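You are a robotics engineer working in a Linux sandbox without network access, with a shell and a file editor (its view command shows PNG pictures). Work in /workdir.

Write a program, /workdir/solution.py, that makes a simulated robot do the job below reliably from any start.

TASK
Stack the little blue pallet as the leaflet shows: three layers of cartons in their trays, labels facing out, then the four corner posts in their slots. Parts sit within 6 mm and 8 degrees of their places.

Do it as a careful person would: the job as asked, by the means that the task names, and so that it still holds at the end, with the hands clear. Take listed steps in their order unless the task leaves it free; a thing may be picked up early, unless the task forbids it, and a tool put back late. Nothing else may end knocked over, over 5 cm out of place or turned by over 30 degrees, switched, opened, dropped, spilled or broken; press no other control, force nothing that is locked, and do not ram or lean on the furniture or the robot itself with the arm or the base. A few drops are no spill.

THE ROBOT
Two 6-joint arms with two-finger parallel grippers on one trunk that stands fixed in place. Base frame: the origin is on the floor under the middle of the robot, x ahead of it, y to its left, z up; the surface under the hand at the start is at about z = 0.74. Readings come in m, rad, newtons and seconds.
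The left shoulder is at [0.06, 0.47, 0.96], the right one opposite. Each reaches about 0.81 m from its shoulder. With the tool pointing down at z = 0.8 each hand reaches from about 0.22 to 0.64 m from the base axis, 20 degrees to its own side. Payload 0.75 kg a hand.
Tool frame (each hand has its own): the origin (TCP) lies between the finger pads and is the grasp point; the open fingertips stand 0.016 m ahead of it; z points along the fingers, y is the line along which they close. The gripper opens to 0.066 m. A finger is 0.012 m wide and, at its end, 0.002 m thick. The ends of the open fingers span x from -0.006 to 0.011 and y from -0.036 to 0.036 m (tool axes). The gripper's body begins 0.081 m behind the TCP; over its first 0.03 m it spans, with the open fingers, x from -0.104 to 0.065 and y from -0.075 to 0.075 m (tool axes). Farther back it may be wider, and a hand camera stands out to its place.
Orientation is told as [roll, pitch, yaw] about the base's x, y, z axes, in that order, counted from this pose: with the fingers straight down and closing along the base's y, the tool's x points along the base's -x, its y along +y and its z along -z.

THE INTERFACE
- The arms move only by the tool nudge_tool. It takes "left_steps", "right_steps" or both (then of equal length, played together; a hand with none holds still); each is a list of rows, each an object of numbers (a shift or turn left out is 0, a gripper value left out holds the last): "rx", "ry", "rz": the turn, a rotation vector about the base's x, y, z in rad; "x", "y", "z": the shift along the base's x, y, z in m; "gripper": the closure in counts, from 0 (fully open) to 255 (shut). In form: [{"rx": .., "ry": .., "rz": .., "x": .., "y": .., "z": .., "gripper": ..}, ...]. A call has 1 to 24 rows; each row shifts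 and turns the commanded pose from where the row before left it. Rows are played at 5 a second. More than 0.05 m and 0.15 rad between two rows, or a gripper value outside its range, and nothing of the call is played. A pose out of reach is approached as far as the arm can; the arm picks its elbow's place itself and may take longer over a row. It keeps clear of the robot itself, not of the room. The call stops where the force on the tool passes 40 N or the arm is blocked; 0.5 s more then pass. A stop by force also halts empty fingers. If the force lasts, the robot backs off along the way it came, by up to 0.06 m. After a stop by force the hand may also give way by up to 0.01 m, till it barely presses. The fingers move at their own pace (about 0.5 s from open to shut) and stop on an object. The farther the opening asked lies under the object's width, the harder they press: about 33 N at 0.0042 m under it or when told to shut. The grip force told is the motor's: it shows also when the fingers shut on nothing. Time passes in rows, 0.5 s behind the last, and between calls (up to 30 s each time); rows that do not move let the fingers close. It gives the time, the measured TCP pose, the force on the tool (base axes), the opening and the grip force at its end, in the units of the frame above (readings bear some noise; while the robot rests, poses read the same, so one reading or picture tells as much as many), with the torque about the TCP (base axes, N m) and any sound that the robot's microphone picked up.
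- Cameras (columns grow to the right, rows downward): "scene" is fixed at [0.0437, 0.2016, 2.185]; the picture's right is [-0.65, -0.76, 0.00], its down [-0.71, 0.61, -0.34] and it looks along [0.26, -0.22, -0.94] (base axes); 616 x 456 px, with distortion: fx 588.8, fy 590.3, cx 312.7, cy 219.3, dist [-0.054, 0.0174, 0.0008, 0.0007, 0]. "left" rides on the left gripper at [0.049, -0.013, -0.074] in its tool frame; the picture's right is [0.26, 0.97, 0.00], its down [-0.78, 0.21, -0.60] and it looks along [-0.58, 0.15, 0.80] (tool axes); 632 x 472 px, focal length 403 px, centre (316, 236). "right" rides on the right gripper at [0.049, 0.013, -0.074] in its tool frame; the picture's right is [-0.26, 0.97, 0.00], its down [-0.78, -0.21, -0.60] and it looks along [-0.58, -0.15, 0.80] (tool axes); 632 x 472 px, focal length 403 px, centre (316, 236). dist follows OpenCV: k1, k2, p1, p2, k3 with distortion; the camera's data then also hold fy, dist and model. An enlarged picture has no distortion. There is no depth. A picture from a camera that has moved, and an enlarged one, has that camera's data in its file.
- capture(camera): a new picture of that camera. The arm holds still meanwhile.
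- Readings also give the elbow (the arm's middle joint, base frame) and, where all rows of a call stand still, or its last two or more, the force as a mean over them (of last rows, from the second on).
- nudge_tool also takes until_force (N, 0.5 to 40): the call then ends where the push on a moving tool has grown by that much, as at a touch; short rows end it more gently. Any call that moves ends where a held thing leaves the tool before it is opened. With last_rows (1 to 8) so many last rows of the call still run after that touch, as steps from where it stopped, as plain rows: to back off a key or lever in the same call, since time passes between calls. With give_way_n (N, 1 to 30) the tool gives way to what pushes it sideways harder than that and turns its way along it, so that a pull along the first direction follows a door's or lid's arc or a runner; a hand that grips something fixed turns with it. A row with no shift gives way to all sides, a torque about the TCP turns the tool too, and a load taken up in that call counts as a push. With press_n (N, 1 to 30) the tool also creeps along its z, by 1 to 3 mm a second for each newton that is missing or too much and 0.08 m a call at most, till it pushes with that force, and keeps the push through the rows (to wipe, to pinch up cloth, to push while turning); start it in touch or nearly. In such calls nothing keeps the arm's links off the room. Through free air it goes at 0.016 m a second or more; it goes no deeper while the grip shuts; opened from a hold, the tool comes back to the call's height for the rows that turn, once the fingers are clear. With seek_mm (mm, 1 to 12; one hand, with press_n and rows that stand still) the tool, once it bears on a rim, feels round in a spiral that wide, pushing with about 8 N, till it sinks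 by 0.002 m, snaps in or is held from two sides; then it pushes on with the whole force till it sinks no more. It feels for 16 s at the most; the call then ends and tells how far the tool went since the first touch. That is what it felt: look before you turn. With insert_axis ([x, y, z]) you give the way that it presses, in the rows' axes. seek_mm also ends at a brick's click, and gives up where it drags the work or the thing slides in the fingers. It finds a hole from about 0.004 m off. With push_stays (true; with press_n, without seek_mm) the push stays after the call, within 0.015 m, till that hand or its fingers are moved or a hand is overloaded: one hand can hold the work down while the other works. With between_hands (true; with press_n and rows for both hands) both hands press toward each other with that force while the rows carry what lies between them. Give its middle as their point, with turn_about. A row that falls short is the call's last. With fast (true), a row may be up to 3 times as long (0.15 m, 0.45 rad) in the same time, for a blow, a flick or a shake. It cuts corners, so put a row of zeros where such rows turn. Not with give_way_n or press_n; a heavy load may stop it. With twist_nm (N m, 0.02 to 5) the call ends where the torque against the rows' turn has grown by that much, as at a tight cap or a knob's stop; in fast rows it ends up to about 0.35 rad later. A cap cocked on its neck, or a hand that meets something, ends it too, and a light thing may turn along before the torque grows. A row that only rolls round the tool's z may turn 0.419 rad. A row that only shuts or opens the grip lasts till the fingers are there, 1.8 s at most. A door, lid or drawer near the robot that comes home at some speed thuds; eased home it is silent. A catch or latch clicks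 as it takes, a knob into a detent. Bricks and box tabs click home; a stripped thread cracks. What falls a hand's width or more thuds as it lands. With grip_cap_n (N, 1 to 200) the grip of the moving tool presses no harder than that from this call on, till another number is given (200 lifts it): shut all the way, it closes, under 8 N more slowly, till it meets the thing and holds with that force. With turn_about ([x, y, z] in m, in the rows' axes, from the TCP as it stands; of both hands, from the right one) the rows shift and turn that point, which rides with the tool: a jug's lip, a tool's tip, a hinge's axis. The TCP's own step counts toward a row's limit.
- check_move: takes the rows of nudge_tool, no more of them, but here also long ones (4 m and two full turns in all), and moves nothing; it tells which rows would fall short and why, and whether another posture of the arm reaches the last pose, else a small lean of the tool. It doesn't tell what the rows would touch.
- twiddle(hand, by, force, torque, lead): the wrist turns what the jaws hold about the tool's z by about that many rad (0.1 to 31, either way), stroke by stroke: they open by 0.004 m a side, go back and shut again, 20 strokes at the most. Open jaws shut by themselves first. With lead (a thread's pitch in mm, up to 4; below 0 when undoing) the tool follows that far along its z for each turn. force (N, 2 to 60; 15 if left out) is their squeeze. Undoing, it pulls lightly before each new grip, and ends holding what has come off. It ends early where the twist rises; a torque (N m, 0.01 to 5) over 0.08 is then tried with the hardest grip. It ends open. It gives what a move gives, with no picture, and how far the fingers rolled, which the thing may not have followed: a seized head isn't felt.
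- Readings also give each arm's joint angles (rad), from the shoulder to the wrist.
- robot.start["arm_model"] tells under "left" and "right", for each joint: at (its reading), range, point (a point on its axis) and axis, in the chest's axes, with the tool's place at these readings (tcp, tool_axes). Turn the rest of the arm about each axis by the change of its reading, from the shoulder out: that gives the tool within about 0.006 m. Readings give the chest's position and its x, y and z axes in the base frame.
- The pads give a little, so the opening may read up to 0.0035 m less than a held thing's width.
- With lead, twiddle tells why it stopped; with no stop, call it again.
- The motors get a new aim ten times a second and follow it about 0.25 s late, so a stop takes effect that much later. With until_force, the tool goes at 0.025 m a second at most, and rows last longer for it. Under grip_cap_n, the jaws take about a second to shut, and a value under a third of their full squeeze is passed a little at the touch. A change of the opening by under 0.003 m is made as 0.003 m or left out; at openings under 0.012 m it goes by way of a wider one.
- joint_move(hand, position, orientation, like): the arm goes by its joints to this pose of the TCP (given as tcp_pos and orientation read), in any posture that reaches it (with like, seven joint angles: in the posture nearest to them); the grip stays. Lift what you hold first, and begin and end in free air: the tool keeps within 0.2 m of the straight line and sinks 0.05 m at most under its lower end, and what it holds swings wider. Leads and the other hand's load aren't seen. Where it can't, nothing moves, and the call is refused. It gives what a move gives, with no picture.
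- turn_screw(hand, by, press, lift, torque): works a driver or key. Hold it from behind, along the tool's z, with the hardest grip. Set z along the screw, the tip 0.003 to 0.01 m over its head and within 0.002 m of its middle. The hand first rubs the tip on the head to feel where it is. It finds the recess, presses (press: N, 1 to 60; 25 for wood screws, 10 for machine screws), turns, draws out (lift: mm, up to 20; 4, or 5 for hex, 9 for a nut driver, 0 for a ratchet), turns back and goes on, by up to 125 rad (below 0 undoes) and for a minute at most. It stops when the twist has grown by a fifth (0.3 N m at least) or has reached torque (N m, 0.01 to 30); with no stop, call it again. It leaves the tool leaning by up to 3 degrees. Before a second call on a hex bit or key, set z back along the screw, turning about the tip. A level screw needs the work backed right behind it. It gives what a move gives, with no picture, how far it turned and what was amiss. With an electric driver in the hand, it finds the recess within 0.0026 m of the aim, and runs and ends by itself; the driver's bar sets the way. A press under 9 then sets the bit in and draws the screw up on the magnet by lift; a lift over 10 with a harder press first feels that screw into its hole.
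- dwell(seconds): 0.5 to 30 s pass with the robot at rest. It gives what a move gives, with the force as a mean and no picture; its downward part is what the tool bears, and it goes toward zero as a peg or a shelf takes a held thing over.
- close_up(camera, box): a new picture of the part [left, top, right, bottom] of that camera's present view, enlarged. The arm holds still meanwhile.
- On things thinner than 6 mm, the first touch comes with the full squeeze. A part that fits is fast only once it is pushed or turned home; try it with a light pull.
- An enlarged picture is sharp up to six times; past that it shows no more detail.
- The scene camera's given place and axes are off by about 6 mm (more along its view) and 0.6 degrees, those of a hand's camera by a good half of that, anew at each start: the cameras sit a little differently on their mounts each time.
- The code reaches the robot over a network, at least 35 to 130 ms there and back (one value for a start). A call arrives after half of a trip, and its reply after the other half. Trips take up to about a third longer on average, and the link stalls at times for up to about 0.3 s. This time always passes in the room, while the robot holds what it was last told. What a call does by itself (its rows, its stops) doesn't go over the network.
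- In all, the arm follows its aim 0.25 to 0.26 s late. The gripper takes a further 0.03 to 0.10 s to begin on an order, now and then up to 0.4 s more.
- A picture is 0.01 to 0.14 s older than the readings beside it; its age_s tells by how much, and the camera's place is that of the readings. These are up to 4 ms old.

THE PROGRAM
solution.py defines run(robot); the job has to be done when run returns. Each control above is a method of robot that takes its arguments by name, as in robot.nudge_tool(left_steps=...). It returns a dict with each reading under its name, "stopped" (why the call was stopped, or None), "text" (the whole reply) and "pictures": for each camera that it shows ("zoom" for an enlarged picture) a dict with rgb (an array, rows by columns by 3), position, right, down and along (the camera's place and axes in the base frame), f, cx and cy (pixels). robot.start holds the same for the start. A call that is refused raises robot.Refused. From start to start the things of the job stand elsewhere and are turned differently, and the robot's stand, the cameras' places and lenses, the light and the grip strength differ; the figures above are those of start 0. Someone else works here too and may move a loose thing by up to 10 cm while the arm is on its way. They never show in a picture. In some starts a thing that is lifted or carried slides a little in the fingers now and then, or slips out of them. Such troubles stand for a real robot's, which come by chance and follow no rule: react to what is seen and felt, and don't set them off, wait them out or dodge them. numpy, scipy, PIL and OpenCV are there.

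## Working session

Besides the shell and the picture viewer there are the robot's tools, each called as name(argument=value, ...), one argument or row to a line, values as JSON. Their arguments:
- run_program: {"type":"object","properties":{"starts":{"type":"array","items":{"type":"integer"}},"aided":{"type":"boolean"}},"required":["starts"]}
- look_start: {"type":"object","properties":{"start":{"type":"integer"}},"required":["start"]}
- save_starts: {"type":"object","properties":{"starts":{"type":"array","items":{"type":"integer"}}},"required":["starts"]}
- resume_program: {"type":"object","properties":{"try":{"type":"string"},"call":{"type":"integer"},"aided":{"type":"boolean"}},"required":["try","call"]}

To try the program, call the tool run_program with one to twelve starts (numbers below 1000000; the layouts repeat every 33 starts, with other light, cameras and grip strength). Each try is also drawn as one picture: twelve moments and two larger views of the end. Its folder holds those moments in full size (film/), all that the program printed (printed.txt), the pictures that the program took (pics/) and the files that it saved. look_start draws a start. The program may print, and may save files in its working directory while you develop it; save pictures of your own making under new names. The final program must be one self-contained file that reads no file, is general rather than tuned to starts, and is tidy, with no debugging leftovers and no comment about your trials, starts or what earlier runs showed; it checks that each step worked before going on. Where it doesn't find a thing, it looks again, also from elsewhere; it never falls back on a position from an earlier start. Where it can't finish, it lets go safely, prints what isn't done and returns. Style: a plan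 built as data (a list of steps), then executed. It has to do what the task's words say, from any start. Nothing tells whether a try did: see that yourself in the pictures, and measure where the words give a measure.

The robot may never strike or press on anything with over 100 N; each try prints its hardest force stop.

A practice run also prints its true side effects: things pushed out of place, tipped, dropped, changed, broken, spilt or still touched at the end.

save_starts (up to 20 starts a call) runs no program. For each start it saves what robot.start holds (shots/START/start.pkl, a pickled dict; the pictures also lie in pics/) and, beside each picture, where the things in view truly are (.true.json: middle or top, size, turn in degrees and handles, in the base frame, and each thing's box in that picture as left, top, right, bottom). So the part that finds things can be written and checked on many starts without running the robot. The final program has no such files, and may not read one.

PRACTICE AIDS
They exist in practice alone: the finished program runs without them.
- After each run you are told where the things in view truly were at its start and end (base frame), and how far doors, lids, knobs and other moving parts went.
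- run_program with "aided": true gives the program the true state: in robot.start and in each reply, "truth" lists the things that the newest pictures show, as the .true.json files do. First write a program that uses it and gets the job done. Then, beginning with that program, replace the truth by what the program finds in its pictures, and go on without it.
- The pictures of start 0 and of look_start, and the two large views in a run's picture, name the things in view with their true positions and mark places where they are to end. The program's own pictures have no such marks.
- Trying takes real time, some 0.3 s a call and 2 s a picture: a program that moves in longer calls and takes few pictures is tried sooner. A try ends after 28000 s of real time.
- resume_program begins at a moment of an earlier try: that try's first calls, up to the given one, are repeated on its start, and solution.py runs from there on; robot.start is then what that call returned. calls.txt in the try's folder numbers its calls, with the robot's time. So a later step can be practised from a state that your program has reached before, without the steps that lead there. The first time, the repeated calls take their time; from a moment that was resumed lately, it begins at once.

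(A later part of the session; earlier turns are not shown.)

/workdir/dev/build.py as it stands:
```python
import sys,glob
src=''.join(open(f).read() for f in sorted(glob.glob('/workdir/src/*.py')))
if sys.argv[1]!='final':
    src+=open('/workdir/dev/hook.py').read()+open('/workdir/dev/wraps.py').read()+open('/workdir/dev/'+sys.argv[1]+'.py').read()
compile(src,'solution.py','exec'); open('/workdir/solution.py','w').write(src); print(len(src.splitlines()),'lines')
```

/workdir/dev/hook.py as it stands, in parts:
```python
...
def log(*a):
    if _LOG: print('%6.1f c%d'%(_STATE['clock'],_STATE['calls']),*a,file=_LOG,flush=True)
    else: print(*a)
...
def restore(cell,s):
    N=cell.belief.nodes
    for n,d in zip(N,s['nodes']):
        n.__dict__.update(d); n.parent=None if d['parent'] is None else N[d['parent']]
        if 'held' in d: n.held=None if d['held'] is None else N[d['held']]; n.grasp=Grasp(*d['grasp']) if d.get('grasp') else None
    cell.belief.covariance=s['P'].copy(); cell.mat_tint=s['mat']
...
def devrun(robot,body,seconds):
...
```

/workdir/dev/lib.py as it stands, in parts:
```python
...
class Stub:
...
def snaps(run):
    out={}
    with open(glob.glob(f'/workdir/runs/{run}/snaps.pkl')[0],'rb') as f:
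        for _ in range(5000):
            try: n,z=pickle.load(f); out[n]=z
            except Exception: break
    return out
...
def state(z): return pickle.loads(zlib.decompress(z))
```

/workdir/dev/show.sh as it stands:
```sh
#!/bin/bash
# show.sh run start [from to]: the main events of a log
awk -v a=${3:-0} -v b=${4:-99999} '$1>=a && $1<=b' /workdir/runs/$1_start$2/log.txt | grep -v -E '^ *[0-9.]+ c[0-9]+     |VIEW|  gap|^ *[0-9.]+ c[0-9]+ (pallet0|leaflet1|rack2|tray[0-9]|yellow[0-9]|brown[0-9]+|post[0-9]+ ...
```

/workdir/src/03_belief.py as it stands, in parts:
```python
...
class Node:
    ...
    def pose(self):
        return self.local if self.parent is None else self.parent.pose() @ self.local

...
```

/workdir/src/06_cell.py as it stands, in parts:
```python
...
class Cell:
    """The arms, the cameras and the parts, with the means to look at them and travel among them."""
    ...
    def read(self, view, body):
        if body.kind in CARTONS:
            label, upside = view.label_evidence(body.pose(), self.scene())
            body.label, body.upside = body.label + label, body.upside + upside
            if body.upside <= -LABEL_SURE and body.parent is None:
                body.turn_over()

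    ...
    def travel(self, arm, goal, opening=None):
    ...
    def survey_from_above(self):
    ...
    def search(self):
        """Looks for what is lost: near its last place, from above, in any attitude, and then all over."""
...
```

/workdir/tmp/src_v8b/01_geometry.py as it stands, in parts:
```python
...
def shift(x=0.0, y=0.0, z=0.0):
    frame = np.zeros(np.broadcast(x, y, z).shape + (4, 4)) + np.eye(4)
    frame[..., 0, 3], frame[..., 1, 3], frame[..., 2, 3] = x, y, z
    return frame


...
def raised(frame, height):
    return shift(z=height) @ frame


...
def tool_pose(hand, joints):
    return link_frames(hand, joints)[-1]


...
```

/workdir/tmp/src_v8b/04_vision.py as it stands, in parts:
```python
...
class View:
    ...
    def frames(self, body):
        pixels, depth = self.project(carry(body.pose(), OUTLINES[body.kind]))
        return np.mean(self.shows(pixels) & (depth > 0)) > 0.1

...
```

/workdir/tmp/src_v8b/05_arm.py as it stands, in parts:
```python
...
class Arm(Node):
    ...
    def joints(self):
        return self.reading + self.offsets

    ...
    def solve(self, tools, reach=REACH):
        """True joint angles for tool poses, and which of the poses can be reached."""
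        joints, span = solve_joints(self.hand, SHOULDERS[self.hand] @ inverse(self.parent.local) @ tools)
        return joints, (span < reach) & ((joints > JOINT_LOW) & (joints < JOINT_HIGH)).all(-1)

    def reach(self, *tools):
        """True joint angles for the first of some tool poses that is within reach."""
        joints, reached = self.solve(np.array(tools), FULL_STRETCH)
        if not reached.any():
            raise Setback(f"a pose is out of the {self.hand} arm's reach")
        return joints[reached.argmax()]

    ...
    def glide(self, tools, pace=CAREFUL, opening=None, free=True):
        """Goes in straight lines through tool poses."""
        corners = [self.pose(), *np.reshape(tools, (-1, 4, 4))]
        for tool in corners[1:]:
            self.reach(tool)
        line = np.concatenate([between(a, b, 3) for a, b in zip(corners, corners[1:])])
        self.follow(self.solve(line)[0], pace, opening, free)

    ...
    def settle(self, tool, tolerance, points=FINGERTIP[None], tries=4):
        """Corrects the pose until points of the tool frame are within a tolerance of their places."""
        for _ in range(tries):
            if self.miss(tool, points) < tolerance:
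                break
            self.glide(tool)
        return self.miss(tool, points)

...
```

View /workdir/runs/030_start2704/v137.jpg

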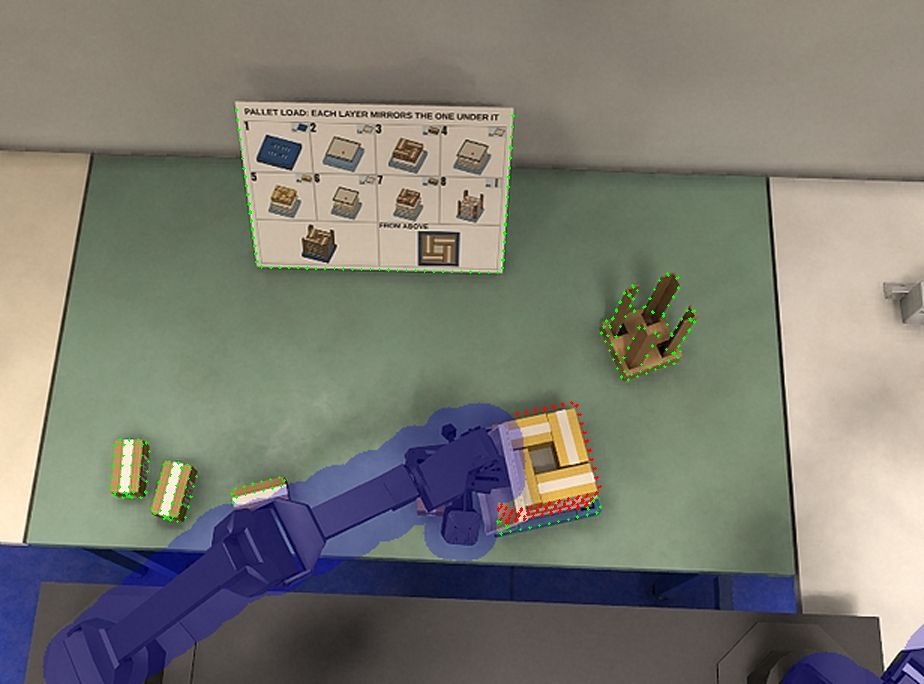

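```bash
cd /workdir; for s in 2310 2382 2422 2492 2528 2564 2670; do echo == $s; W=150 dev/show.sh 030 $s | grep -E -B2 -A3 "SETBACK|LOSE" | grep -v -E "^--|  stack|released" | cut -c1-150 | head -42; done
```

```text
== 2310
  62.1 c30 STEP draw the pallet within reach
  62.1 c31 PICK right brown10 [ 0.34 -0.02] tilt 0 
  68.5 c33 LOSE brown10
  68.5 c33 ADOPT brown10 True [ 0.41 -0.05]
  74.0 c36 SETBACK the brown has to be taken in another way
  74.0 c37 PICK right brown10 [ 0.41 -0.06] tilt 0 
  84.2 c42 SETDOWN [ 0.46 -0.55]
 616.7 c341 PICK right yellow7 [ 0.58 -0.33] tilt 0 
 626.7 c347 STOPPED stopped in row 7 (right hand): the held thing left the tool; the commanded pose is now the measured one clock: 626.7
 626.7 c347 SETBACK the right arm was stopped: stopped in row 7 (right hand): the held thing left the tool; the commanded pose is now the measured one
 627.7 c348 LOSE yellow7
 628.7 c349 TRACK yellow7
 654.1 c360   traced 1.06 4 views
 661.0 c362 TRACKED yellow7 st0 at [ 0.61 -0.33  0.76] up [ 0. -0.  1.] lab 0.0/0.0 | true small ca off 4 tilt 0
 988.7 c574 PICK left brown11 [0.48 0.07] tilt 0 
 999.5 c579 STOPPED stopped in row 6 (left hand): the held thing left the tool; the commanded pose is now the measured one clock: 999.5
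 999.5 c579 SETBACK the left arm was stopped: stopped in row 6 (left hand): the held thing left the tool; the commanded pose is now the measured one
 999.5 c579 LOSE brown11
1000.5 c580 TRACK brown11
1028.9 c592   traced 1.04 4 views
1036.6 c594 TRACKED brown11 st0 at [0.48 0.07 0.76] up [0. 0. 1.] lab 0.0/0.0 | true small ca off 5 tilt 0
1569.8 c910 SETDOWN [ 0.58 -0.3 ]
1574.1 c912 STOPPED stopped in row 10 (right hand): the held thing left the tool; the commanded pose is now the measured one clock: 1574.1
1574.1 c912 SETBACK the right arm was stopped: stopped in row 10 (right hand): the held thing left the tool; the commanded pose is now the measured on
1574.1 c912 LOSE post18
1575.1 c913 TRACK post18
1602.2 c924   traced 1.10 4 views
1609.5 c926 TRACKED post18 st0 at [ 0.57 -0.31  0.82] up [-0.  0.  1.] lab 0.0/0.0 | true small ca off 243 tilt 0
== 2382
 718.1 c421 PICK right yellow9 [ 0.76 -0.23] tilt 41 ROUGH
 732.5 c429 SETDOWN [ 0.56 -0.58]
 732.5 c429 SETBACK a pose is out of the right arm's reach
 733.4 c430 SETDOWN [ 0.53 -0.55]
== 2422
 113.1 c54 SETDOWN [ 0.61 -0.53]
 122.8 c56 STOPPED stopped in row 20 (right hand): the held thing left the tool; the commanded pose is now the measured one clock: 122.8
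 122.8 c56 SETBACK the right arm was stopped: stopped in row 20 (right hand): the held thing left the tool; the commanded pose is now the measured one
 122.8 c56 LOSE yellow6
 123.8 c57 TRACK yellow6
 151.4 c69   traced 1.01 4 views
 158.5 c71 TRACKED yellow6 st0 at [ 0.61 -0.54  0.76] up [-0. -0.  1.] lab 0.0/0.0 | true small ca off 6 tilt 0
 270.9 c136 DRAG right pallet0 [584.97  31.18] [-206.06 -171.3 ] tilt 35
 292.7 c145 LOSE brown12
 292.7 c145 DRAGGED [ 398.83 -138.69]
 292.7 c145 DRAG right pallet0 [ 398.83 -138.69] [-21.47   5.75] tilt 0
 305.8 c153 ADOPT brown12 True [ 0.54 -0.22]
 342.0 c175 PICK right tray4 [ 0.41 -0.58] tilt 0 
 351.6 c181 STOPPED stopped in row 6 (right hand): the held thing left the tool; the commanded pose is now the measured one clock: 351.6
 351.6 c181 SETBACK the right arm was stopped: stopped in row 6 (right hand): the held thing left the tool; the commanded pose is now the measured one
 351.6 c181 LOSE tray4
 352.6 c182 TRACK tray4
 381.2 c194   traced 0.88 4 views
 388.0 c196 TRACKED tray4 st0 at [ 0.41 -0.58  0.75] up [0. 0. 1.] lab 0.0/0.0 | true layer tr off 5 tilt 0
 792.6 c431 PICK right yellow6 [ 0.61 -0.53] tilt 0 
 810.2 c439 STOPPED stopped in row 7 (right hand): the held thing left the tool; the commanded pose is now the measured one clock: 810.2
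 810.2 c439 SETBACK the right arm was stopped: stopped in row 7 (right hand): the held thing left the tool; the commanded pose is now the measured one
 811.2 c440 LOSE yellow6
 812.2 c441 TRACK yellow6
 839.8 c453   traced 0.99 4 views
 847.3 c455 TRACKED yellow6 st0 at [ 0.59 -0.56  0.76] up [-0. -0.  1.] lab 0.0/0.0 | true small ca off 6 tilt 0
== 2492
 221.0 c112 DRAG right pallet0 [546.95  67.98] [-198.08 -163.07] tilt 35
 247.1 c123 LOSE pallet0
 247.1 c123 SETBACK the pallet did not follow the hand
 247.1 c124 ADOPT pallet0 False [ 0.42 -0.04]
 247.1 c124 SEARCH ['pallet0']
 259.4 c129 ADOPT pallet0 False [ 0.42 -0.04]
 990.5 c564 PICK right brown16 [0.31 0.07] tilt 0 
1009.0 c572 SETBACK the fingers do not get round the brown
1014.6 c576 PICK right brown16 [0.31 0.07] tilt 12 
1024.6 c582 SETBACK the fingers do not get round the brown
1029.3 c586 PICK right brown16 [0.31 0.07] tilt 12 
1169.6 c663 PICK right brown15 [0.35 0.09] tilt 12 
1187.5 c671 SETBACK the fingers do not get round the brown
1193.1 c675 PICK right brown15 [0.35 0.1 ] tilt 24 
1203.2 c681 SETBACK the fingers do not get round the brown
1209.0 c685 PICK right brown15 [0.35 0.1 ] tilt 12 
1219.2 c691 SETBACK the fingers do not get round the brown
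1224.7 c695 PICK right brown15 [0.35 0.1 ] tilt 24 
1235.0 c701 SETBACK the fingers do not get round the brown
1243.6 c707 PICK right brown15 [0.35 0.1 ] tilt 12 
== 2528
  64.1 c29 STEP draw the pallet within reach
  64.1 c30 PICK right brown10 [0.35 0.03] tilt 0 
  69.9 c32 LOSE brown10
  69.9 c32 ADOPT brown10 True [0.32 0.08]
  76.9 c35 SETBACK the brown has to be taken in another way
  76.9 c36 PICK right brown11 [ 0.42 -0.17] tilt 0 
  98.3 c43 SETDOWN [ 0.43 -0.23]
1041.7 c583 STEP carton 2 of layer 3
1041.7 c584 PICK right brown12 [ 0.41 -0.1 ] tilt 0 
1054.2 c591 SETBACK the fingers do not get round the brown
1058.3 c595 PICK right brown12 [ 0.41 -0.1 ] tilt 0 
== 2564
 341.6 c177 PICK right brown10 [ 0.41 -0.5 ] tilt 0 
 353.2 c182 STOPPED stopped in row 5 (right hand): the held thing left the tool; the commanded pose is now the measured one clock: 353.2
 353.2 c182 SETBACK the right arm was stopped: stopped in row 5 (right hand): the held thing left the tool; the commanded pose is now the measured one
 353.2 c182 LOSE brown10
 354.3 c183 TRACK brown10
 380.3 c194   traced 1.05 4 views
 387.5 c196 TRACKED brown10 st0 at [ 0.41 -0.51  0.76] up [ 0. -0.  1.] lab 0.0/0.0 | true small ca off 3 tilt 0
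1053.6 c574 PICK right brown16 [0.31 0.09] tilt 12 
1071.7 c582 SETBACK the fingers do not get round the brown
1076.9 c586 PICK right brown16 [0.31 0.09] tilt 24 
== 2670
 428.4 c227 PICK right brown12 [ 0.48 -0.06] tilt 12 
 440.7 c231 LOSE brown12
 440.7 c231 ADOPT brown12 True [0.39 0.44]
 448.5 c234 SETBACK the brown has to be taken in another way
 459.4 c240 PICK left brown14 [0.42 0.37] tilt 0 
 469.9 c245 SETDOWN [0.33 0.07]
1018.8 c573 SETDOWN [0.33 0.1 ]
1030.6 c582 LOSE brown13
1030.6 c582 ADOPT brown13 True [ 0.56 -0.09]
1042.1 c585 PICK right brown12 [0.33 0.09] tilt 12 
1052.3 c591 SETBACK the fingers do not get round the brown
1057.6 c595 PICK right brown12 [0.33 0.09] tilt 12 
1092.4 c618 STEP carton 3 of layer 3
1092.4 c619 PICK right brown13 [ 0.56 -0.08] tilt 24 
1102.9 c625 SETBACK the fingers do not get round the brown
1108.8 c629 PICK right brown13 [ 0.56 -0.08] tilt 24 
```

```bash
cd /workdir; grep -c "do not get round" runs/02[4-9]_*/log.txt runs/030*/log.txt | grep -v ":0"; sed -n 564,592p runs/030_start2492/calls.txt | tr '\n' ';'; echo; awk '$1>=990 && $1<=1045' runs/030_start2492/log.txt | grep -E "VIEW|brown16|gap|SET" | cut -c1-130;  awk '$1>=1041 && $1<=1075' runs/030_start2528/log.txt | grep -E "VIEW|brown12|gap|SET" | cut -c1-130; tail -2 runs/030_start2492/log.txt | cut -c1-330;  awk '$1>=428 && $1<=460' runs/030_start2670/log.txt | grep -E "VIEW|brown12|brown13|gap|SET" | cut -c1-130;
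```

```text
runs/024_start501/log.txt:1
runs/024_start545/log.txt:1
runs/024_start631/log.txt:8
runs/025_start1091/log.txt:1
runs/025_start1180/log.txt:1
runs/025_start1300/log.txt:2
runs/025_start1384/log.txt:1
runs/026_start2042/log.txt:1
runs/029_start2205/log.txt:1
runs/029_start2223/log.txt:5
runs/029_start2226/log.txt:1
runs/030_start2492/log.txt:6
runs/030_start2528/log.txt:1
runs/030_start2564/log.txt:1
runs/030_start2670/log.txt:2
runs/030_start2704/log.txt:1
564 991.0 s close_up;565 996.1 s nudge_tool;566 999.6 s nudge_tool;567 1002.8 s nudge_tool;568 1002.9 s capture;569 1005.3 s nudge_tool;570 1006.5 s nudge_tool;571 1007.8 s nudge_tool;572 1009.0 s nudge_tool;573 1011.3 s nudge_tool;574 1014.6 s nudge_tool;575 1014.7 s capture;576 1015.4 s close_up;577 1018.6 s nudge_tool;578 1018.7 s capture;579 1020.9 s nudge_tool;580 1022.1 s nudge_tool;581 1023.3 s nudge_tool;582 1024.6 s nudge_tool;583 1026.4 s nudge_tool;584 1029.3 s nudge_tool;585 1029.4 s capture;586 1030.1 s close_up;587 1033.3 s nudge_tool;588 1033.4 s capture;589 1035.6 s nudge_tool;590 1037.1 s nudge_tool;591 1039.2 s nudge_tool;592 1043.2 s nudge_tool;
 990.5 c563 VIEW 150 cam left
 990.5 c563     brown16   ok sh 1.00 su 1.00 L 308 chi  0.3 [-0.94  0.13  0.19 -0.    0.   -0.03]
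 990.5 c563   released brown16 [-0.88 -0.19  0.07 -0.   -0.   -0.08]
 990.5 c564 VIEW 151 cam scene
 990.5 c564 PICK right brown16 [0.31 0.07] tilt 0 
1002.8 c568 VIEW 152 cam right
1002.8 c568     brown16   ok sh 1.00 su 1.00 L 356 chi  1.9 [ 0.48  0.23  0.47 -0.02 -0.02  0.05]
1009.0 c572 SETBACK the fingers do not get round the brown
1014.6 c575 VIEW 153 cam right
1014.6 c575     brown16   ok sh 1.00 su 1.00 L 238 chi  0.2 [ 0.04  0.    0.14  0.01 -0.01 -0.03]
1014.6 c576 VIEW 154 cam scene
1014.6 c576     brown16   ok sh 1.00 su 1.00 L 549 chi  0.2 [ 0.12 -0.02 -0.09 -0.01  0.03  0.01]
1014.6 c576 PICK right brown16 [0.31 0.07] tilt 12 
1018.6 c578 VIEW 155 cam right
1018.6 c578     brown16   ok sh 1.00 su 1.00 L 302 chi  0.3 [-0.04  0.2   0.06 -0.   -0.    0.  ]
1024.6 c582 SETBACK the fingers do not get round the brown
1029.3 c585 VIEW 156 cam right
1029.3 c585     brown16   ok sh 1.00 su 1.00 L 230 chi  0.2 [ 0.01  0.07  0.1  -0.   -0.01 -0.02]
1029.3 c586 VIEW 157 cam scene
1029.3 c586     brown16   ok sh 1.00 su 1.00 L 549 chi  0.3 [ 0.15 -0.01 -0.1  -0.01  0.03  0.01]
1029.3 c586 PICK right brown16 [0.31 0.07] tilt 12 
1033.3 c588 VIEW 158 cam right
1033.3 c588     brown16   ok sh 1.00 su 1.00 L 259 chi  0.7 [-0.14  0.28 -0.03 -0.01  0.01  0.03]
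1039.2 c591   gap 42.2
1043.2 c593 VIEW 159 cam right
1043.2 c593     brown16   ok sh 0.92 su 0.64 L 216 chi  1.0 [ 0.7  -0.1  -0.82  0.24 -0.52  0.24]
1041.7 c583 VIEW 158 cam right
1041.7 c583     brown12   NO sh 0.32 su 0.11 L 511 chi  6.6 [-1.27  0.84  0.3  -0.07 -0.07  0.13]
1041.7 c583     brown12   ok sh 0.91 su 0.59 L 487 chi  1.1 [-2.    4.18 -0.21 -0.13  0.04  0.62]
1041.7 c583   stack tray4[ 1.9 -0.3  0.7] brown17[24.2 44.   0.9] brown13[-21.3 -42.4  -0.4] brown12[ 48.  -20.    0.9]
1041.7 c584 VIEW 159 cam scene
1041.7 c584     brown12   ok sh 1.00 su 1.00 L 494 chi  0.0 [ 0.03 -0.02  0.01 -0.01  0.02  0.04]
1041.7 c584 PICK right brown12 [ 0.41 -0.1 ] tilt 0 
1046.4 c586 VIEW 160 cam right
1046.4 c586     brown12   ok sh 0.99 su 0.96 L 253 chi  2.0 [ 0.2  -0.6   0.05  0.03 -0.03  0.03]
1054.2 c591 SETBACK the fingers do not get round the brown
1058.3 c594 VIEW 161 cam right
1058.3 c594     brown12   ok sh 0.89 su 0.59 L 527 chi  0.8 [-0.24  0.12 -0.16  0.04  0.02 -0.06]
1058.3 c594   stack tray4[ 1.8 -0.3  0.7] brown13[-21.4 -42.5  -0.5] brown17[23.9 44.   0.9] brown12[ 48.1 -20.    0.8]
1058.3 c595 VIEW 162 cam scene
1058.3 c595 PICK right brown12 [ 0.41 -0.1 ] tilt 0 
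1065.0 c597 VIEW 163 cam right
1065.0 c597     brown12   ok sh 0.92 su 0.56 L 487 chi  5.3 [ 0.79  0.04  0.42  0.01  0.03 -0.11]
1075.0 c603   gap 42.2
1576.4 c901 left off [-0.19  0.08 -0.02  2.29  0.96 -3.15] base [ 2.03  4.66 -0.03  0.   -0.07  0.  ] mount [-2.45  0.97  9.48  0.56  0.07  0.04] lag [-0.02 -0.02  0.08  0.14 -0.19 -0.24 -0.04 -0.2   0.24 -0.15  0.24 -0.08]
1576.4 c901 right off [-0.02  0.22 -0.11 -1.52  3.54 -0.18] base [ 2.35  4.6   0.84 -0.3  -0.   -0.  ] mount [-2.19  1.39  3.81  0.05  0.11  0.07] lag [-0.09 -0.02  0.7  -0.03 -0.04 -0.17 -0.14 -0.33  0.08 -0.   -0.52  0.12]
 428.4 c226 VIEW 68 cam left
 428.4 c226     brown12   ok sh 0.98 su 0.94 L 712 chi  1.1 [-0.2  -0.89 -0.09  0.16 -0.01  1.37]
 428.4 c226   released brown12 [-0.96 -1.38 -0.07  0.07 -0.01  1.49]
 428.4 c227 VIEW 69 cam scene
 428.4 c227     brown12   ok sh 0.82 su 0.62 L 549 chi  0.2 [-0.16 -0.07 -0.04  0.01 -0.01 -0.01]
 428.4 c227 PICK right brown12 [ 0.48 -0.06] tilt 12 
 440.7 c231 VIEW 70 cam right
 440.7 c231     brown12   NO sh 0.00 su 0.01 L 248 chi  0.0 [ 0.  0.  0.  0. -0. -0.]
 440.7 c231     brown12   NO sh 0.00 su 0.01 L 248 chi  0.0 [ 0.  0.  0. -0.  0. -0.]
 440.7 c231     brown12   NO sh 0.00 su 0.01 L 248 chi  0.0 [ 0.  0.  0.  0. -0. -0.]
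 440.7 c231 LOSE brown12
 440.7 c231     brown13   ok sh 0.89 su 0.50 L 572 chi  0.2 [-0.06  0.1  -0.02 -0.    0.01 -0.06]
 440.7 c231     brown12   ok sh 0.86 su 0.50 L 578 chi  0.9 [54.28  3.49  0.07  0.02  0.02 -0.13]
 440.7 c231 ADOPT brown12 True [0.39 0.44]
 445.0 c233 VIEW 71 cam right
 445.0 c233     brown12   ok sh 0.96 su 0.87 L 672 chi  0.0 [ 0.14  0.06 -0.   -0.01 -0.02  0.04]
 445.0 c233     brown13   ok sh 0.98 su 0.91 L 664 chi  0.1 [-0.02 -0.01 -0.07 -0.01 -0.02 -0.02]
 448.5 c234 SETBACK the brown has to be taken in another way
 451.4 c236 VIEW 72 cam right
 451.4 c237 VIEW 73 cam scene
 451.4 c237     brown13   ok sh 0.96 su 0.89 L 629 chi  0.0 [-0.01 -0.04 -0.01 -0.   -0.01 -0.  ]
 451.4 c237     brown12   ok sh 0.96 su 0.89 L 629 chi  0.1 [-0.01 -0.07 -0.    0.   -0.   -0.  ]
 459.4 c240 VIEW 74 cam left
 459.4 c240     brown12   ok sh 1.00 su 1.00 L 327 chi  0.1 [-0.25  0.1  -0.03  0.    0.    0.  ]
 459.4 c240     brown13   ok sh 1.00 su 1.00 L 550 chi  0.2 [-0.12 -0.03  0.02 -0.   -0.03 -0.02]
```

```bash
cd /workdir; cat > tmp/c2.py <<'E'
exec(open('/workdir/dev/lib.py').read())
import re
# joint angles at the grasp for picks that failed or not
for run,bi,views in (('030_start2492',16,(152,155,158)),('030_start2564',16,()),('030_start2670',12,())):
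    S=snaps(run); cell=Cell(Stub(int(run[9:]))); _STATE['cell']=cell
    L=open(f'/workdir/runs/{run}/log.txt').read().split('\n')
    for i,l in enumerate(L):
        m=re.search(r'PICK right (brown|yellow)(\d+)',l)
        if not m: continue
        j=next(k for k in range(i,len(L)) if 'VIEW' in L[k]); e=next(k for k in range(i,len(L)) if 'gap' in L[k] or 'SETBACK' in L[k])
        n=int(L[j].split()[3]); d=state(S[n]); restore(cell,d['s']); arm=cell.arms['right']; b=cell.bodies[int(m.group(2))]
        t=b.pose()@arm.grasp.tool; q,_=arm.solve(t); r,_=arm.solve(t@STAND_OFF)
        calls=int(L[e].split()[1][1:])-int(L[j].split()[1][1:])
        if q[2]<1.0 or 'SETB' in L[e]: print(run[9:],l.split()[0],'q',(q-arm.offsets)/DEG,'ready miss',(arm.joints()-r)/DEG,calls,'FAIL'*('SETB' in L[e]))
E
python tmp/c2.py
```

```text
2492 132.2 q [  60.56   58.38   48.72    1.71   69.08 -146.25] ready miss [ 0.04  0.    0.15 -0.06  0.08 -0.  ] 5 
2492 467.0 q [ 68.4   59.78  46.53 -10.38  65.75  72.81] ready miss [ 0.32  0.77 -1.19 -0.5   0.87  0.4 ] 6 
2492 754.1 q [ 32.68  65.6   42.39 -37.25  54.26  97.76] ready miss [-0.04  0.12 -0.09 -0.48  0.82  0.77] 6 
2492 990.5 q [ 65.55  62.36  40.9    1.56  72.82 -24.29] ready miss [ 0.31 -0.99  1.33 -0.05 -0.79  0.27] 4 FAIL
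2492 1014.6 q [ 64.36  54.95  56.31   7.7   54.11 -28.34] ready miss [ 0.17 -0.07 -0.17 -0.18 -0.13  0.59] 4 FAIL
2492 1029.3 q [ 65.09  59.09  47.98   7.27  58.2  -27.  ] ready miss [ 0.07  0.38 -0.01 -0.19  0.03  0.35] 3 
2492 1093.4 q [62.59 62.88 40.43  1.06 60.84  2.82] ready miss [ 0.21  0.04  0.66 -0.27 -0.72  0.24] 4 
2492 1169.6 q [62.75 62.48 41.19  0.94 60.37  3.27] ready miss [ 0.26 -0.53  0.79 -0.3  -0.77  0.47] 4 FAIL
2492 1193.1 q [62.83 60.4  47.88 -0.02 43.86  3.92] ready miss [ 0.19 -0.07  0.33 -0.55 -0.53  0.6 ] 4 FAIL
2492 1209.0 q [62.78 62.59 41.06  0.92 60.48  3.27] ready miss [ 0.09 -0.59  0.6  -0.23 -0.52  0.05] 4 FAIL
2492 1224.7 q [62.83 60.46 47.75 -0.04 43.94  3.93] ready miss [-0.01  0.42 -0.29 -0.12  0.02  0.09] 4 FAIL
2492 1243.6 q [62.8  62.66 40.93  0.92 60.58  3.27] ready miss [-0.11  1.1  -2.35  0.29  1.46 -0.39] 6 
2492 1314.7 q [67.58 59.61 46.99 -6.52 60.14 40.84] ready miss [ 0.07  0.39 -1.12  0.19  0.59  0.08] 4 
2564 154.5 q [ 54.28  57.1   52.57  -0.21  69.83 130.11] ready miss [ 0.08 -0.84  1.47 -0.09 -0.66 -0.09] 5 Traceback (most recent call last):
  File "/workdir/tmp/c2.py", line 13, in <module>
    calls=int(L[e].split()[1][1:])-int(L[j].split()[1][1:])
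          ~~~^^^^^^^^^^^^^^^^^^^^^
ValueError: invalid literal for int() with base 10: '.0659'
```

```bash
cd /workdir; cat > dev/exp_settle.py <<'E'
def body(robot):
    job=Job(robot,[]); _STATE['job']=job; cell=job.cell; cell.survey_from_above(); arm=cell.arms['right']
    arm.extra_lag=np.array([-0.09,-0.02,0.7,-0.03,-0.04,-0.17,-0.14,-0.33,0.08,0,-0.52,0.12]).reshape(2,6)*DEG
    Q=np.array([[65.55,62.36,40.9,1.56,72.82,-24.29],[64.36,54.95,56.31,7.7,54.11,-28.34],[62.75,62.48,41.19,0.94,60.37,3.27],[62.83,60.4,47.88,0,43.86,3.92],[62.78,62.59,41.06,0.92,60.48,3.27],[62.83,60.46,47.75,0,43.94,3.93]])*DEG
    f=Arm.follow
    def follow(s,w,*a,**k):
        q0=s.joints(); f(s,w,*a,**k); g=np.reshape(w,(-1,6))[-1]
        log('   move',(g-q0)/DEG,'miss',(s.joints()-g)/DEG,(tool_pose(s.hand,s.joints())-tool_pose(s.hand,g))[:3,3]/MM,'lag',s.extra_lag[:,1:3].ravel()/DEG)
    Arm.follow=follow
    for q in list(Q)*2:
        tool=arm.frames(q+[0,-.1,0,0,.1,0])[-1]
        cell.travel(arm,arm.reach(tool@STAND_OFF)); log('READY')
        arm.settle(tool@STAND_OFF,6*MM,tries=2); arm.glide([tool@shift(z=-0.03),tool])
        log('RESULT %.1f'%(arm.settle(tool,1.5*MM,tries=3)/MM))
        arm.glide(raised(arm.pose(),.04)); cell.travel(arm,np.array([.7,.5,1.3,0,1.2,0]))
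def run(robot): devrun(robot,body,900)
E
python dev/build.py exp_settle
```

```text
2491 lines
```

run_program(
  starts=[2492,2564],
  aided=true,
)

```text
start 2492: the program ran to its end; ended at 163 s after 79 calls; force stops 0; side effects: none; picture: runs/031_start2492/film.png
truly, at the start (base frame, m): model pallet middle [0.552, 0.069, 0.755], turned -178.0 degrees; layer tray middle [0.56, 0.281, 0.747], turned -105.0 degrees; small carton middle [0.412, -0.083, 0.76], turned -82.0 degrees; small carton middle [0.335, -0.071, 0.76], turned -96.0 degrees; small carton middle [0.315, 0.148, 0.76], turned -175.0 degrees; small carton middle [0.315, 0.492, 0.76], turned 164.0 degrees; layer tray middle [0.546, -0.126, 0.747], turned -92.0 degrees; small carton middle [0.686, -0.229, 0.76], turned 123.0 degrees; small carton middle [0.357, -0.374, 0.76], turned -119.0 degrees; small carton middle [0.421, -0.239, 0.76], turned -90.0 degrees; small carton middle [0.321, -0.203, 0.76], turned -106.0 degrees; layer tray middle [0.566, 0.533, 0.747], turned 115.0 degrees; small carton middle [0.381, 0.371, 0.76], turned -75.0 degrees; small carton middle [0.285, 0.343, 0.76], turned 103.0 degrees; small carton middle [0.356, 0.035, 0.76], turned -153.0 degrees; small carton middle [0.378, 0.254, 0.76], turned 116.0 degrees
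truly, at the end (base frame, m): model pallet middle [0.552, 0.069, 0.755], turned -178.0 degrees; layer tray middle [0.56, 0.281, 0.747], turned -105.0 degrees; small carton middle [0.412, -0.083, 0.76], turned -82.0 degrees; small carton middle [0.335, -0.071, 0.76], turned -96.0 degrees; small carton middle [0.315, 0.148, 0.76], turned -175.0 degrees; small carton middle [0.315, 0.492, 0.76], turned 164.0 degrees; layer tray middle [0.546, -0.126, 0.747], turned -92.0 degrees; small carton middle [0.686, -0.229, 0.76], turned 123.0 degrees; small carton middle [0.357, -0.374, 0.76], turned -119.0 degrees; small carton middle [0.421, -0.239, 0.76], turned -90.0 degrees; small carton middle [0.321, -0.203, 0.76], turned -106.0 degrees; layer tray middle [0.566, 0.533, 0.747], turned 115.0 degrees; small carton middle [0.381, 0.371, 0.76], turned -75.0 degrees; small carton middle [0.285, 0.343, 0.76], turned 103.0 degrees; small carton middle [0.356, 0.035, 0.76], turned -153.0 degrees; small carton middle [0.378, 0.254, 0.76], turned 116.0 degrees
real 110 s, cpu 12 s, 4 pictures

start 2564: the program ran to its end; ended at 156 s after 75 calls; force stops 0; side effects: none; picture: runs/031_start2564/film.png
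truly, at the start (base frame, m): model pallet middle [0.553, 0.078, 0.755], turned -84.0 degrees; layer tray middle [0.571, 0.302, 0.747], turned -90.0 degrees; small carton middle [0.391, -0.003, 0.76], turned -75.0 degrees; small carton middle [0.327, -0.206, 0.76], turned -25.0 degrees; small carton middle [0.393, 0.477, 0.76], turned -18.0 degrees; small carton middle [0.297, 0.591, 0.76], turned -100.0 degrees; layer tray middle [0.547, -0.114, 0.747], turned -83.0 degrees; small carton middle [0.602, -0.378, 0.76], turned 44.0 degrees; small carton middle [0.334, -0.403, 0.76], turned 0.0 degrees; small carton middle [0.416, -0.211, 0.76], turned -96.0 degrees; small carton middle [0.46, -0.414, 0.76], turned -96.0 degrees; layer tray middle [0.58, 0.522, 0.747], turned 8.0 degrees; small carton middle [0.417, 0.292, 0.76], turned -74.0 degrees; small carton middle [0.315, 0.3, 0.76], turned -83.0 degrees; small carton middle [0.306, 0.016, 0.76], turned -113.0 degrees; small carton middle [0.358, 0.114, 0.76], turned -6.0 degrees
truly, at the end (base frame, m): model pallet middle [0.553, 0.078, 0.755], turned -84.0 degrees; layer tray middle [0.571, 0.302, 0.747], turned -90.0 degrees; small carton middle [0.391, -0.003, 0.76], turned -75.0 degrees; small carton middle [0.327, -0.206, 0.76], turned -25.0 degrees; small carton middle [0.393, 0.477, 0.76], turned -18.0 degrees; small carton middle [0.297, 0.591, 0.76], turned -100.0 degrees; layer tray middle [0.547, -0.114, 0.747], turned -83.0 degrees; small carton middle [0.602, -0.378, 0.76], turned 44.0 degrees; small carton middle [0.334, -0.403, 0.76], turned 0.0 degrees; small carton middle [0.416, -0.211, 0.76], turned -96.0 degrees; small carton middle [0.46, -0.414, 0.76], turned -96.0 degrees; layer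 tray middle [0.58, 0.522, 0.747], turned 8.0 degrees; small carton middle [0.417, 0.292, 0.76], turned -74.0 degrees; small carton middle [0.315, 0.3, 0.76], turned -83.0 degrees; small carton middle [0.306, 0.016, 0.76], turned -113.0 degrees; small carton middle [0.358, 0.114, 0.76], turned -6.0 degrees
real 106 s, cpu 11 s, 4 pictures
```

```bash
cd /workdir; grep -E "move|READY|RESULT" runs/031_start2492/log.txt | cut -c12-200 | sed 's/  */ /g' | head -42; grep RESULT runs/031_start*/log.txt | awk '{printf "%s ",$NF}'
```

```text
 move [104.4 69.09 -67.65 1.66 -5.59 -24.14] miss [-0.08 -0.64 0.88 -0.01 -0.66 -0.22] [ 0.76 -0.35 1.95] lag [-0.02 0.49 -0.14 0.08]
READY
 move [ 0.22 3.61 3.88 0.03 -7.07 0.15] miss [-0.15 0.25 0.11 -0.05 -0.23 0.23] [ 1.44 -0.88 -3.1 ] lag [-0.02 0.49 -0.21 0.05]
 move [ 0.15 -0.25 -0.11 0.05 0.23 -0.23] miss [-0.13 0.19 0.4 -0.04 -0.27 -0.05] [ 0.94 -1.68 -4.1 ] lag [-0.08 0.37 -0.21 0.05]
 move [ 0.13 -0.19 -0.4 0.04 0.27 0.05] miss [-0.16 0.13 0.13 -0. -0.17 -0.07] [ 1.44 -0.88 -2. ] lag [-0.12 0.33 -0.21 0.05]
 move [ 0.16 -0.13 -0.13 0. 0.17 0.07] miss [ 0.04 0.09 0.55 -0.1 -0.34 0.02] [-0.56 -1.18 -3.8 ] lag [-0.14 0.17 -0.21 0.05]
RESULT 4.0
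 move [ 0. -1.4 -4.95 -0.02 6.35 0.16] miss [-0. 0.59 -0.54 -0.14 0.08 0.24] [ 0.8 0.5 -3.2] lag [-0.32 0.33 -0.21 0.05]
 move [-25.47 -27.26 38.53 -1.3 -15.88 23.87] miss [-0.16 0.05 -0.26 -0.12 0.13 0. ] [ 1.71 -0.9 0.94] lag [-0.33 0.33 -0.21 0.12]
 move [ 23.73 13.84 -15.72 7.69 -4.51 -28.4 ] miss [ 0.13 0.11 -0.09 -0.03 0.13 0.13] [-1.24 0.35 -0.71] lag [-0.33 0.36 -0.24 0.12]
READY
 move [ 0.55 6.58 -2.11 0.16 -4.66 -0.07] miss [-0.05 -0.08 0.33 -0.02 -0.23 -0.08] [ 0.35 -0.84 -0.91] lag [-0.33 0.26 -0.22 0.12]
RESULT 1.3
 move [ 0. -2.43 -3.24 -0.39 5.61 0.83] miss [ 0.01 0.42 -0.18 -0.12 -0.31 0.08] [ 0.8 0.9 -3.2] lag [-0.46 0.31 -0.22 0.12]
 move [-24.21 -18.49 21.26 -7.18 3.84 27.5 ] miss [-0.06 -0.21 0.29 0.01 -0.39 -0.06] [ 0.41 -0.3 0.44] lag [-0.4 0.31 -0.22 0.04]
 move [ 22.62 20.94 -29.58 0.93 1.1 3.3 ] miss [ 0.1 -0.46 0.54 0.01 -0.08 -0.08] [-1.57 -0.61 1.66] lag [-0.4 0.15 -0.08 0.04]
READY
 move [-0.02 7.82 -4.55 -0.01 -3.28 0.11] miss [-0.01 0.68 -0.41 0.1 0.19 0.13] [-0.36 -0.23 -5.17] lag [-0.4 0.27 -0.29 0.04]
 move [ 0.01 -0.68 0.41 -0.1 -0.19 -0.13] miss [-0.03 0.04 0.07 0.05 0.07 -0.16] [-0.06 -0.63 -0.97] lag [-0.41 0.27 -0.29 0.02]
RESULT 1.2
 move [ 0. -1.38 -5. -0.04 6.37 0.11] miss [-0. -0.39 0.84 0.14 -0.45 -0.11] [-0.8 -0.6 -0.4] lag [-0.29 0.06 -0.29 0.02]
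 move [-22.61 -26.38 37.38 -1.09 -3.33 -3.12] miss [-0.01 0.03 -0.57 -0.09 0.23 -0.2 ] [1.61 0.9 2.84] lag [-0.3 0.06 -0.29 0.19]
 move [ 22.73 15.94 -16.33 0.09 -19.05 4.12] miss [ 0.12 -0.23 -0.12 -0.42 0.37 0.54] [-0.4 -0.2 2.81] lag [-0.3 0.1 -0.22 0.19]
READY
 move [-0.12 10.29 -9.59 0.42 -0.72 -0.54] miss [ 0.1 -0.42 0.33 -0.28 -0.2 0.53] [-0.34 0.23 2.93] lag [-0.3 -0. -0.09 0.19]
 move [-0.1 0.42 -0.33 0.28 0.2 -0.53] miss [ 0.05 -0.11 0.12 0.18 0.04 -0.06] [-1.14 0.13 0.43] lag [-0.3 -0.04 -0.06 0.19]
RESULT 1.3
 move [ 0. -2.2 -3.49 -0.01 5.69 0.02] miss [-0.04 0.1 -0.53 0.07 0.26 -0.18] [0.7 0.8 2. ] lag [-0.33 0.12 -0.06 0.19]
 move [-22.73 -23.81 30.5 -0.24 13.18 -3.7 ] miss [-0.1 0.1 -0.15 -0.09 0.03 -0.18] [ 1.21 -0.6 -0.06] lag [-0.36 0.12 -0.06 0.23]
 move [ 22.7 20.76 -29.28 1.01 0.79 3.43] miss [ 0.06 0.7 -0.67 0.2 0.22 -0.02] [-0.73 1.45 -3.64] lag [-0.36 0.32 -0.27 0.23]
READY
 move [ 0.02 6.66 -3.33 -0.21 -3.58 0.05] miss [-0.03 -0.36 0.39 -0.01 -0.17 0.06] [ 0.21 -0.4 1.76] lag [-0.36 0.2 -0.16 0.23]
 move [ 0.03 0.36 -0.39 0.01 0.17 -0.06] miss [-0.07 -0.27 -0.29 0.12 0.36 -0.02] [0.61 0.3 4.46] lag [-0.36 0.29 -0.08 0.23]
 move [ 0.07 0.27 0.29 -0.12 -0.36 0.02] miss [-0.03 0.14 0.48 -0.11 -0.42 0.11] [ 0.21 -1.1 -4.14] lag [-0.36 0.29 -0.12 0.09]
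 move [ 0.03 -0.14 -0.48 0.11 0.42 -0.11] miss [-0.06 0.05 0.23 -0.09 -0.36 -0.05] [ 0.91 -0.3 -1.64] lag [-0.38 0.22 -0.12 0.09]
RESULT 1.9
 move [ 0. -1.42 -4.91 -0.03 6.33 0.1 ] miss [-0.02 -0.15 -0.74 0.07 0.66 -0.09] [0.3 0.5 5.6] lag [-0.33 0.43 -0.12 0.09]
 move [-22.59 -26.7 38.85 -0.86 -4.08 -3.23] miss [ 0.13 0.2 -0.52 -0.12 0.3 0.06] [0.51 1.4 0.94] lag [-0.4 0.43 -0.12 0.24]
 move [ 22.6 15.81 -16.49 0.12 -19.04 3.87] miss [-0.04 0.22 -0.11 0.23 0.15 -0.01] [-0.29 -0.17 -1.95] lag [-0.4 0.46 -0.19 0.24]
READY
 move [ 0.04 9.85 -9.62 -0.23 -0.49 0.01] miss [-0.05 0.26 -0.03 -0.03 0.05 -0.01] [ 0.38 -0.83 -2.92] lag [-0.4 0.47 -0.26 0.24]
 move [ 0.05 -0.26 0.03 0.03 -0.05 0.01] miss [-0.06 0.25 0.05 0.06 -0.31 -0.04] [ 0.58 -0.03 -2.72] lag [-0.47 0.47 -0.26 0.24]
4.0 1.3 1.2 1.3 1.9 1.4 4.8 0.4 0.6 1.2 1.2 1.1 1.5 1.4 1.2 1.2 1.5 0.7 1.3 1.5 1.2 0.2 3.2 0.5 
```

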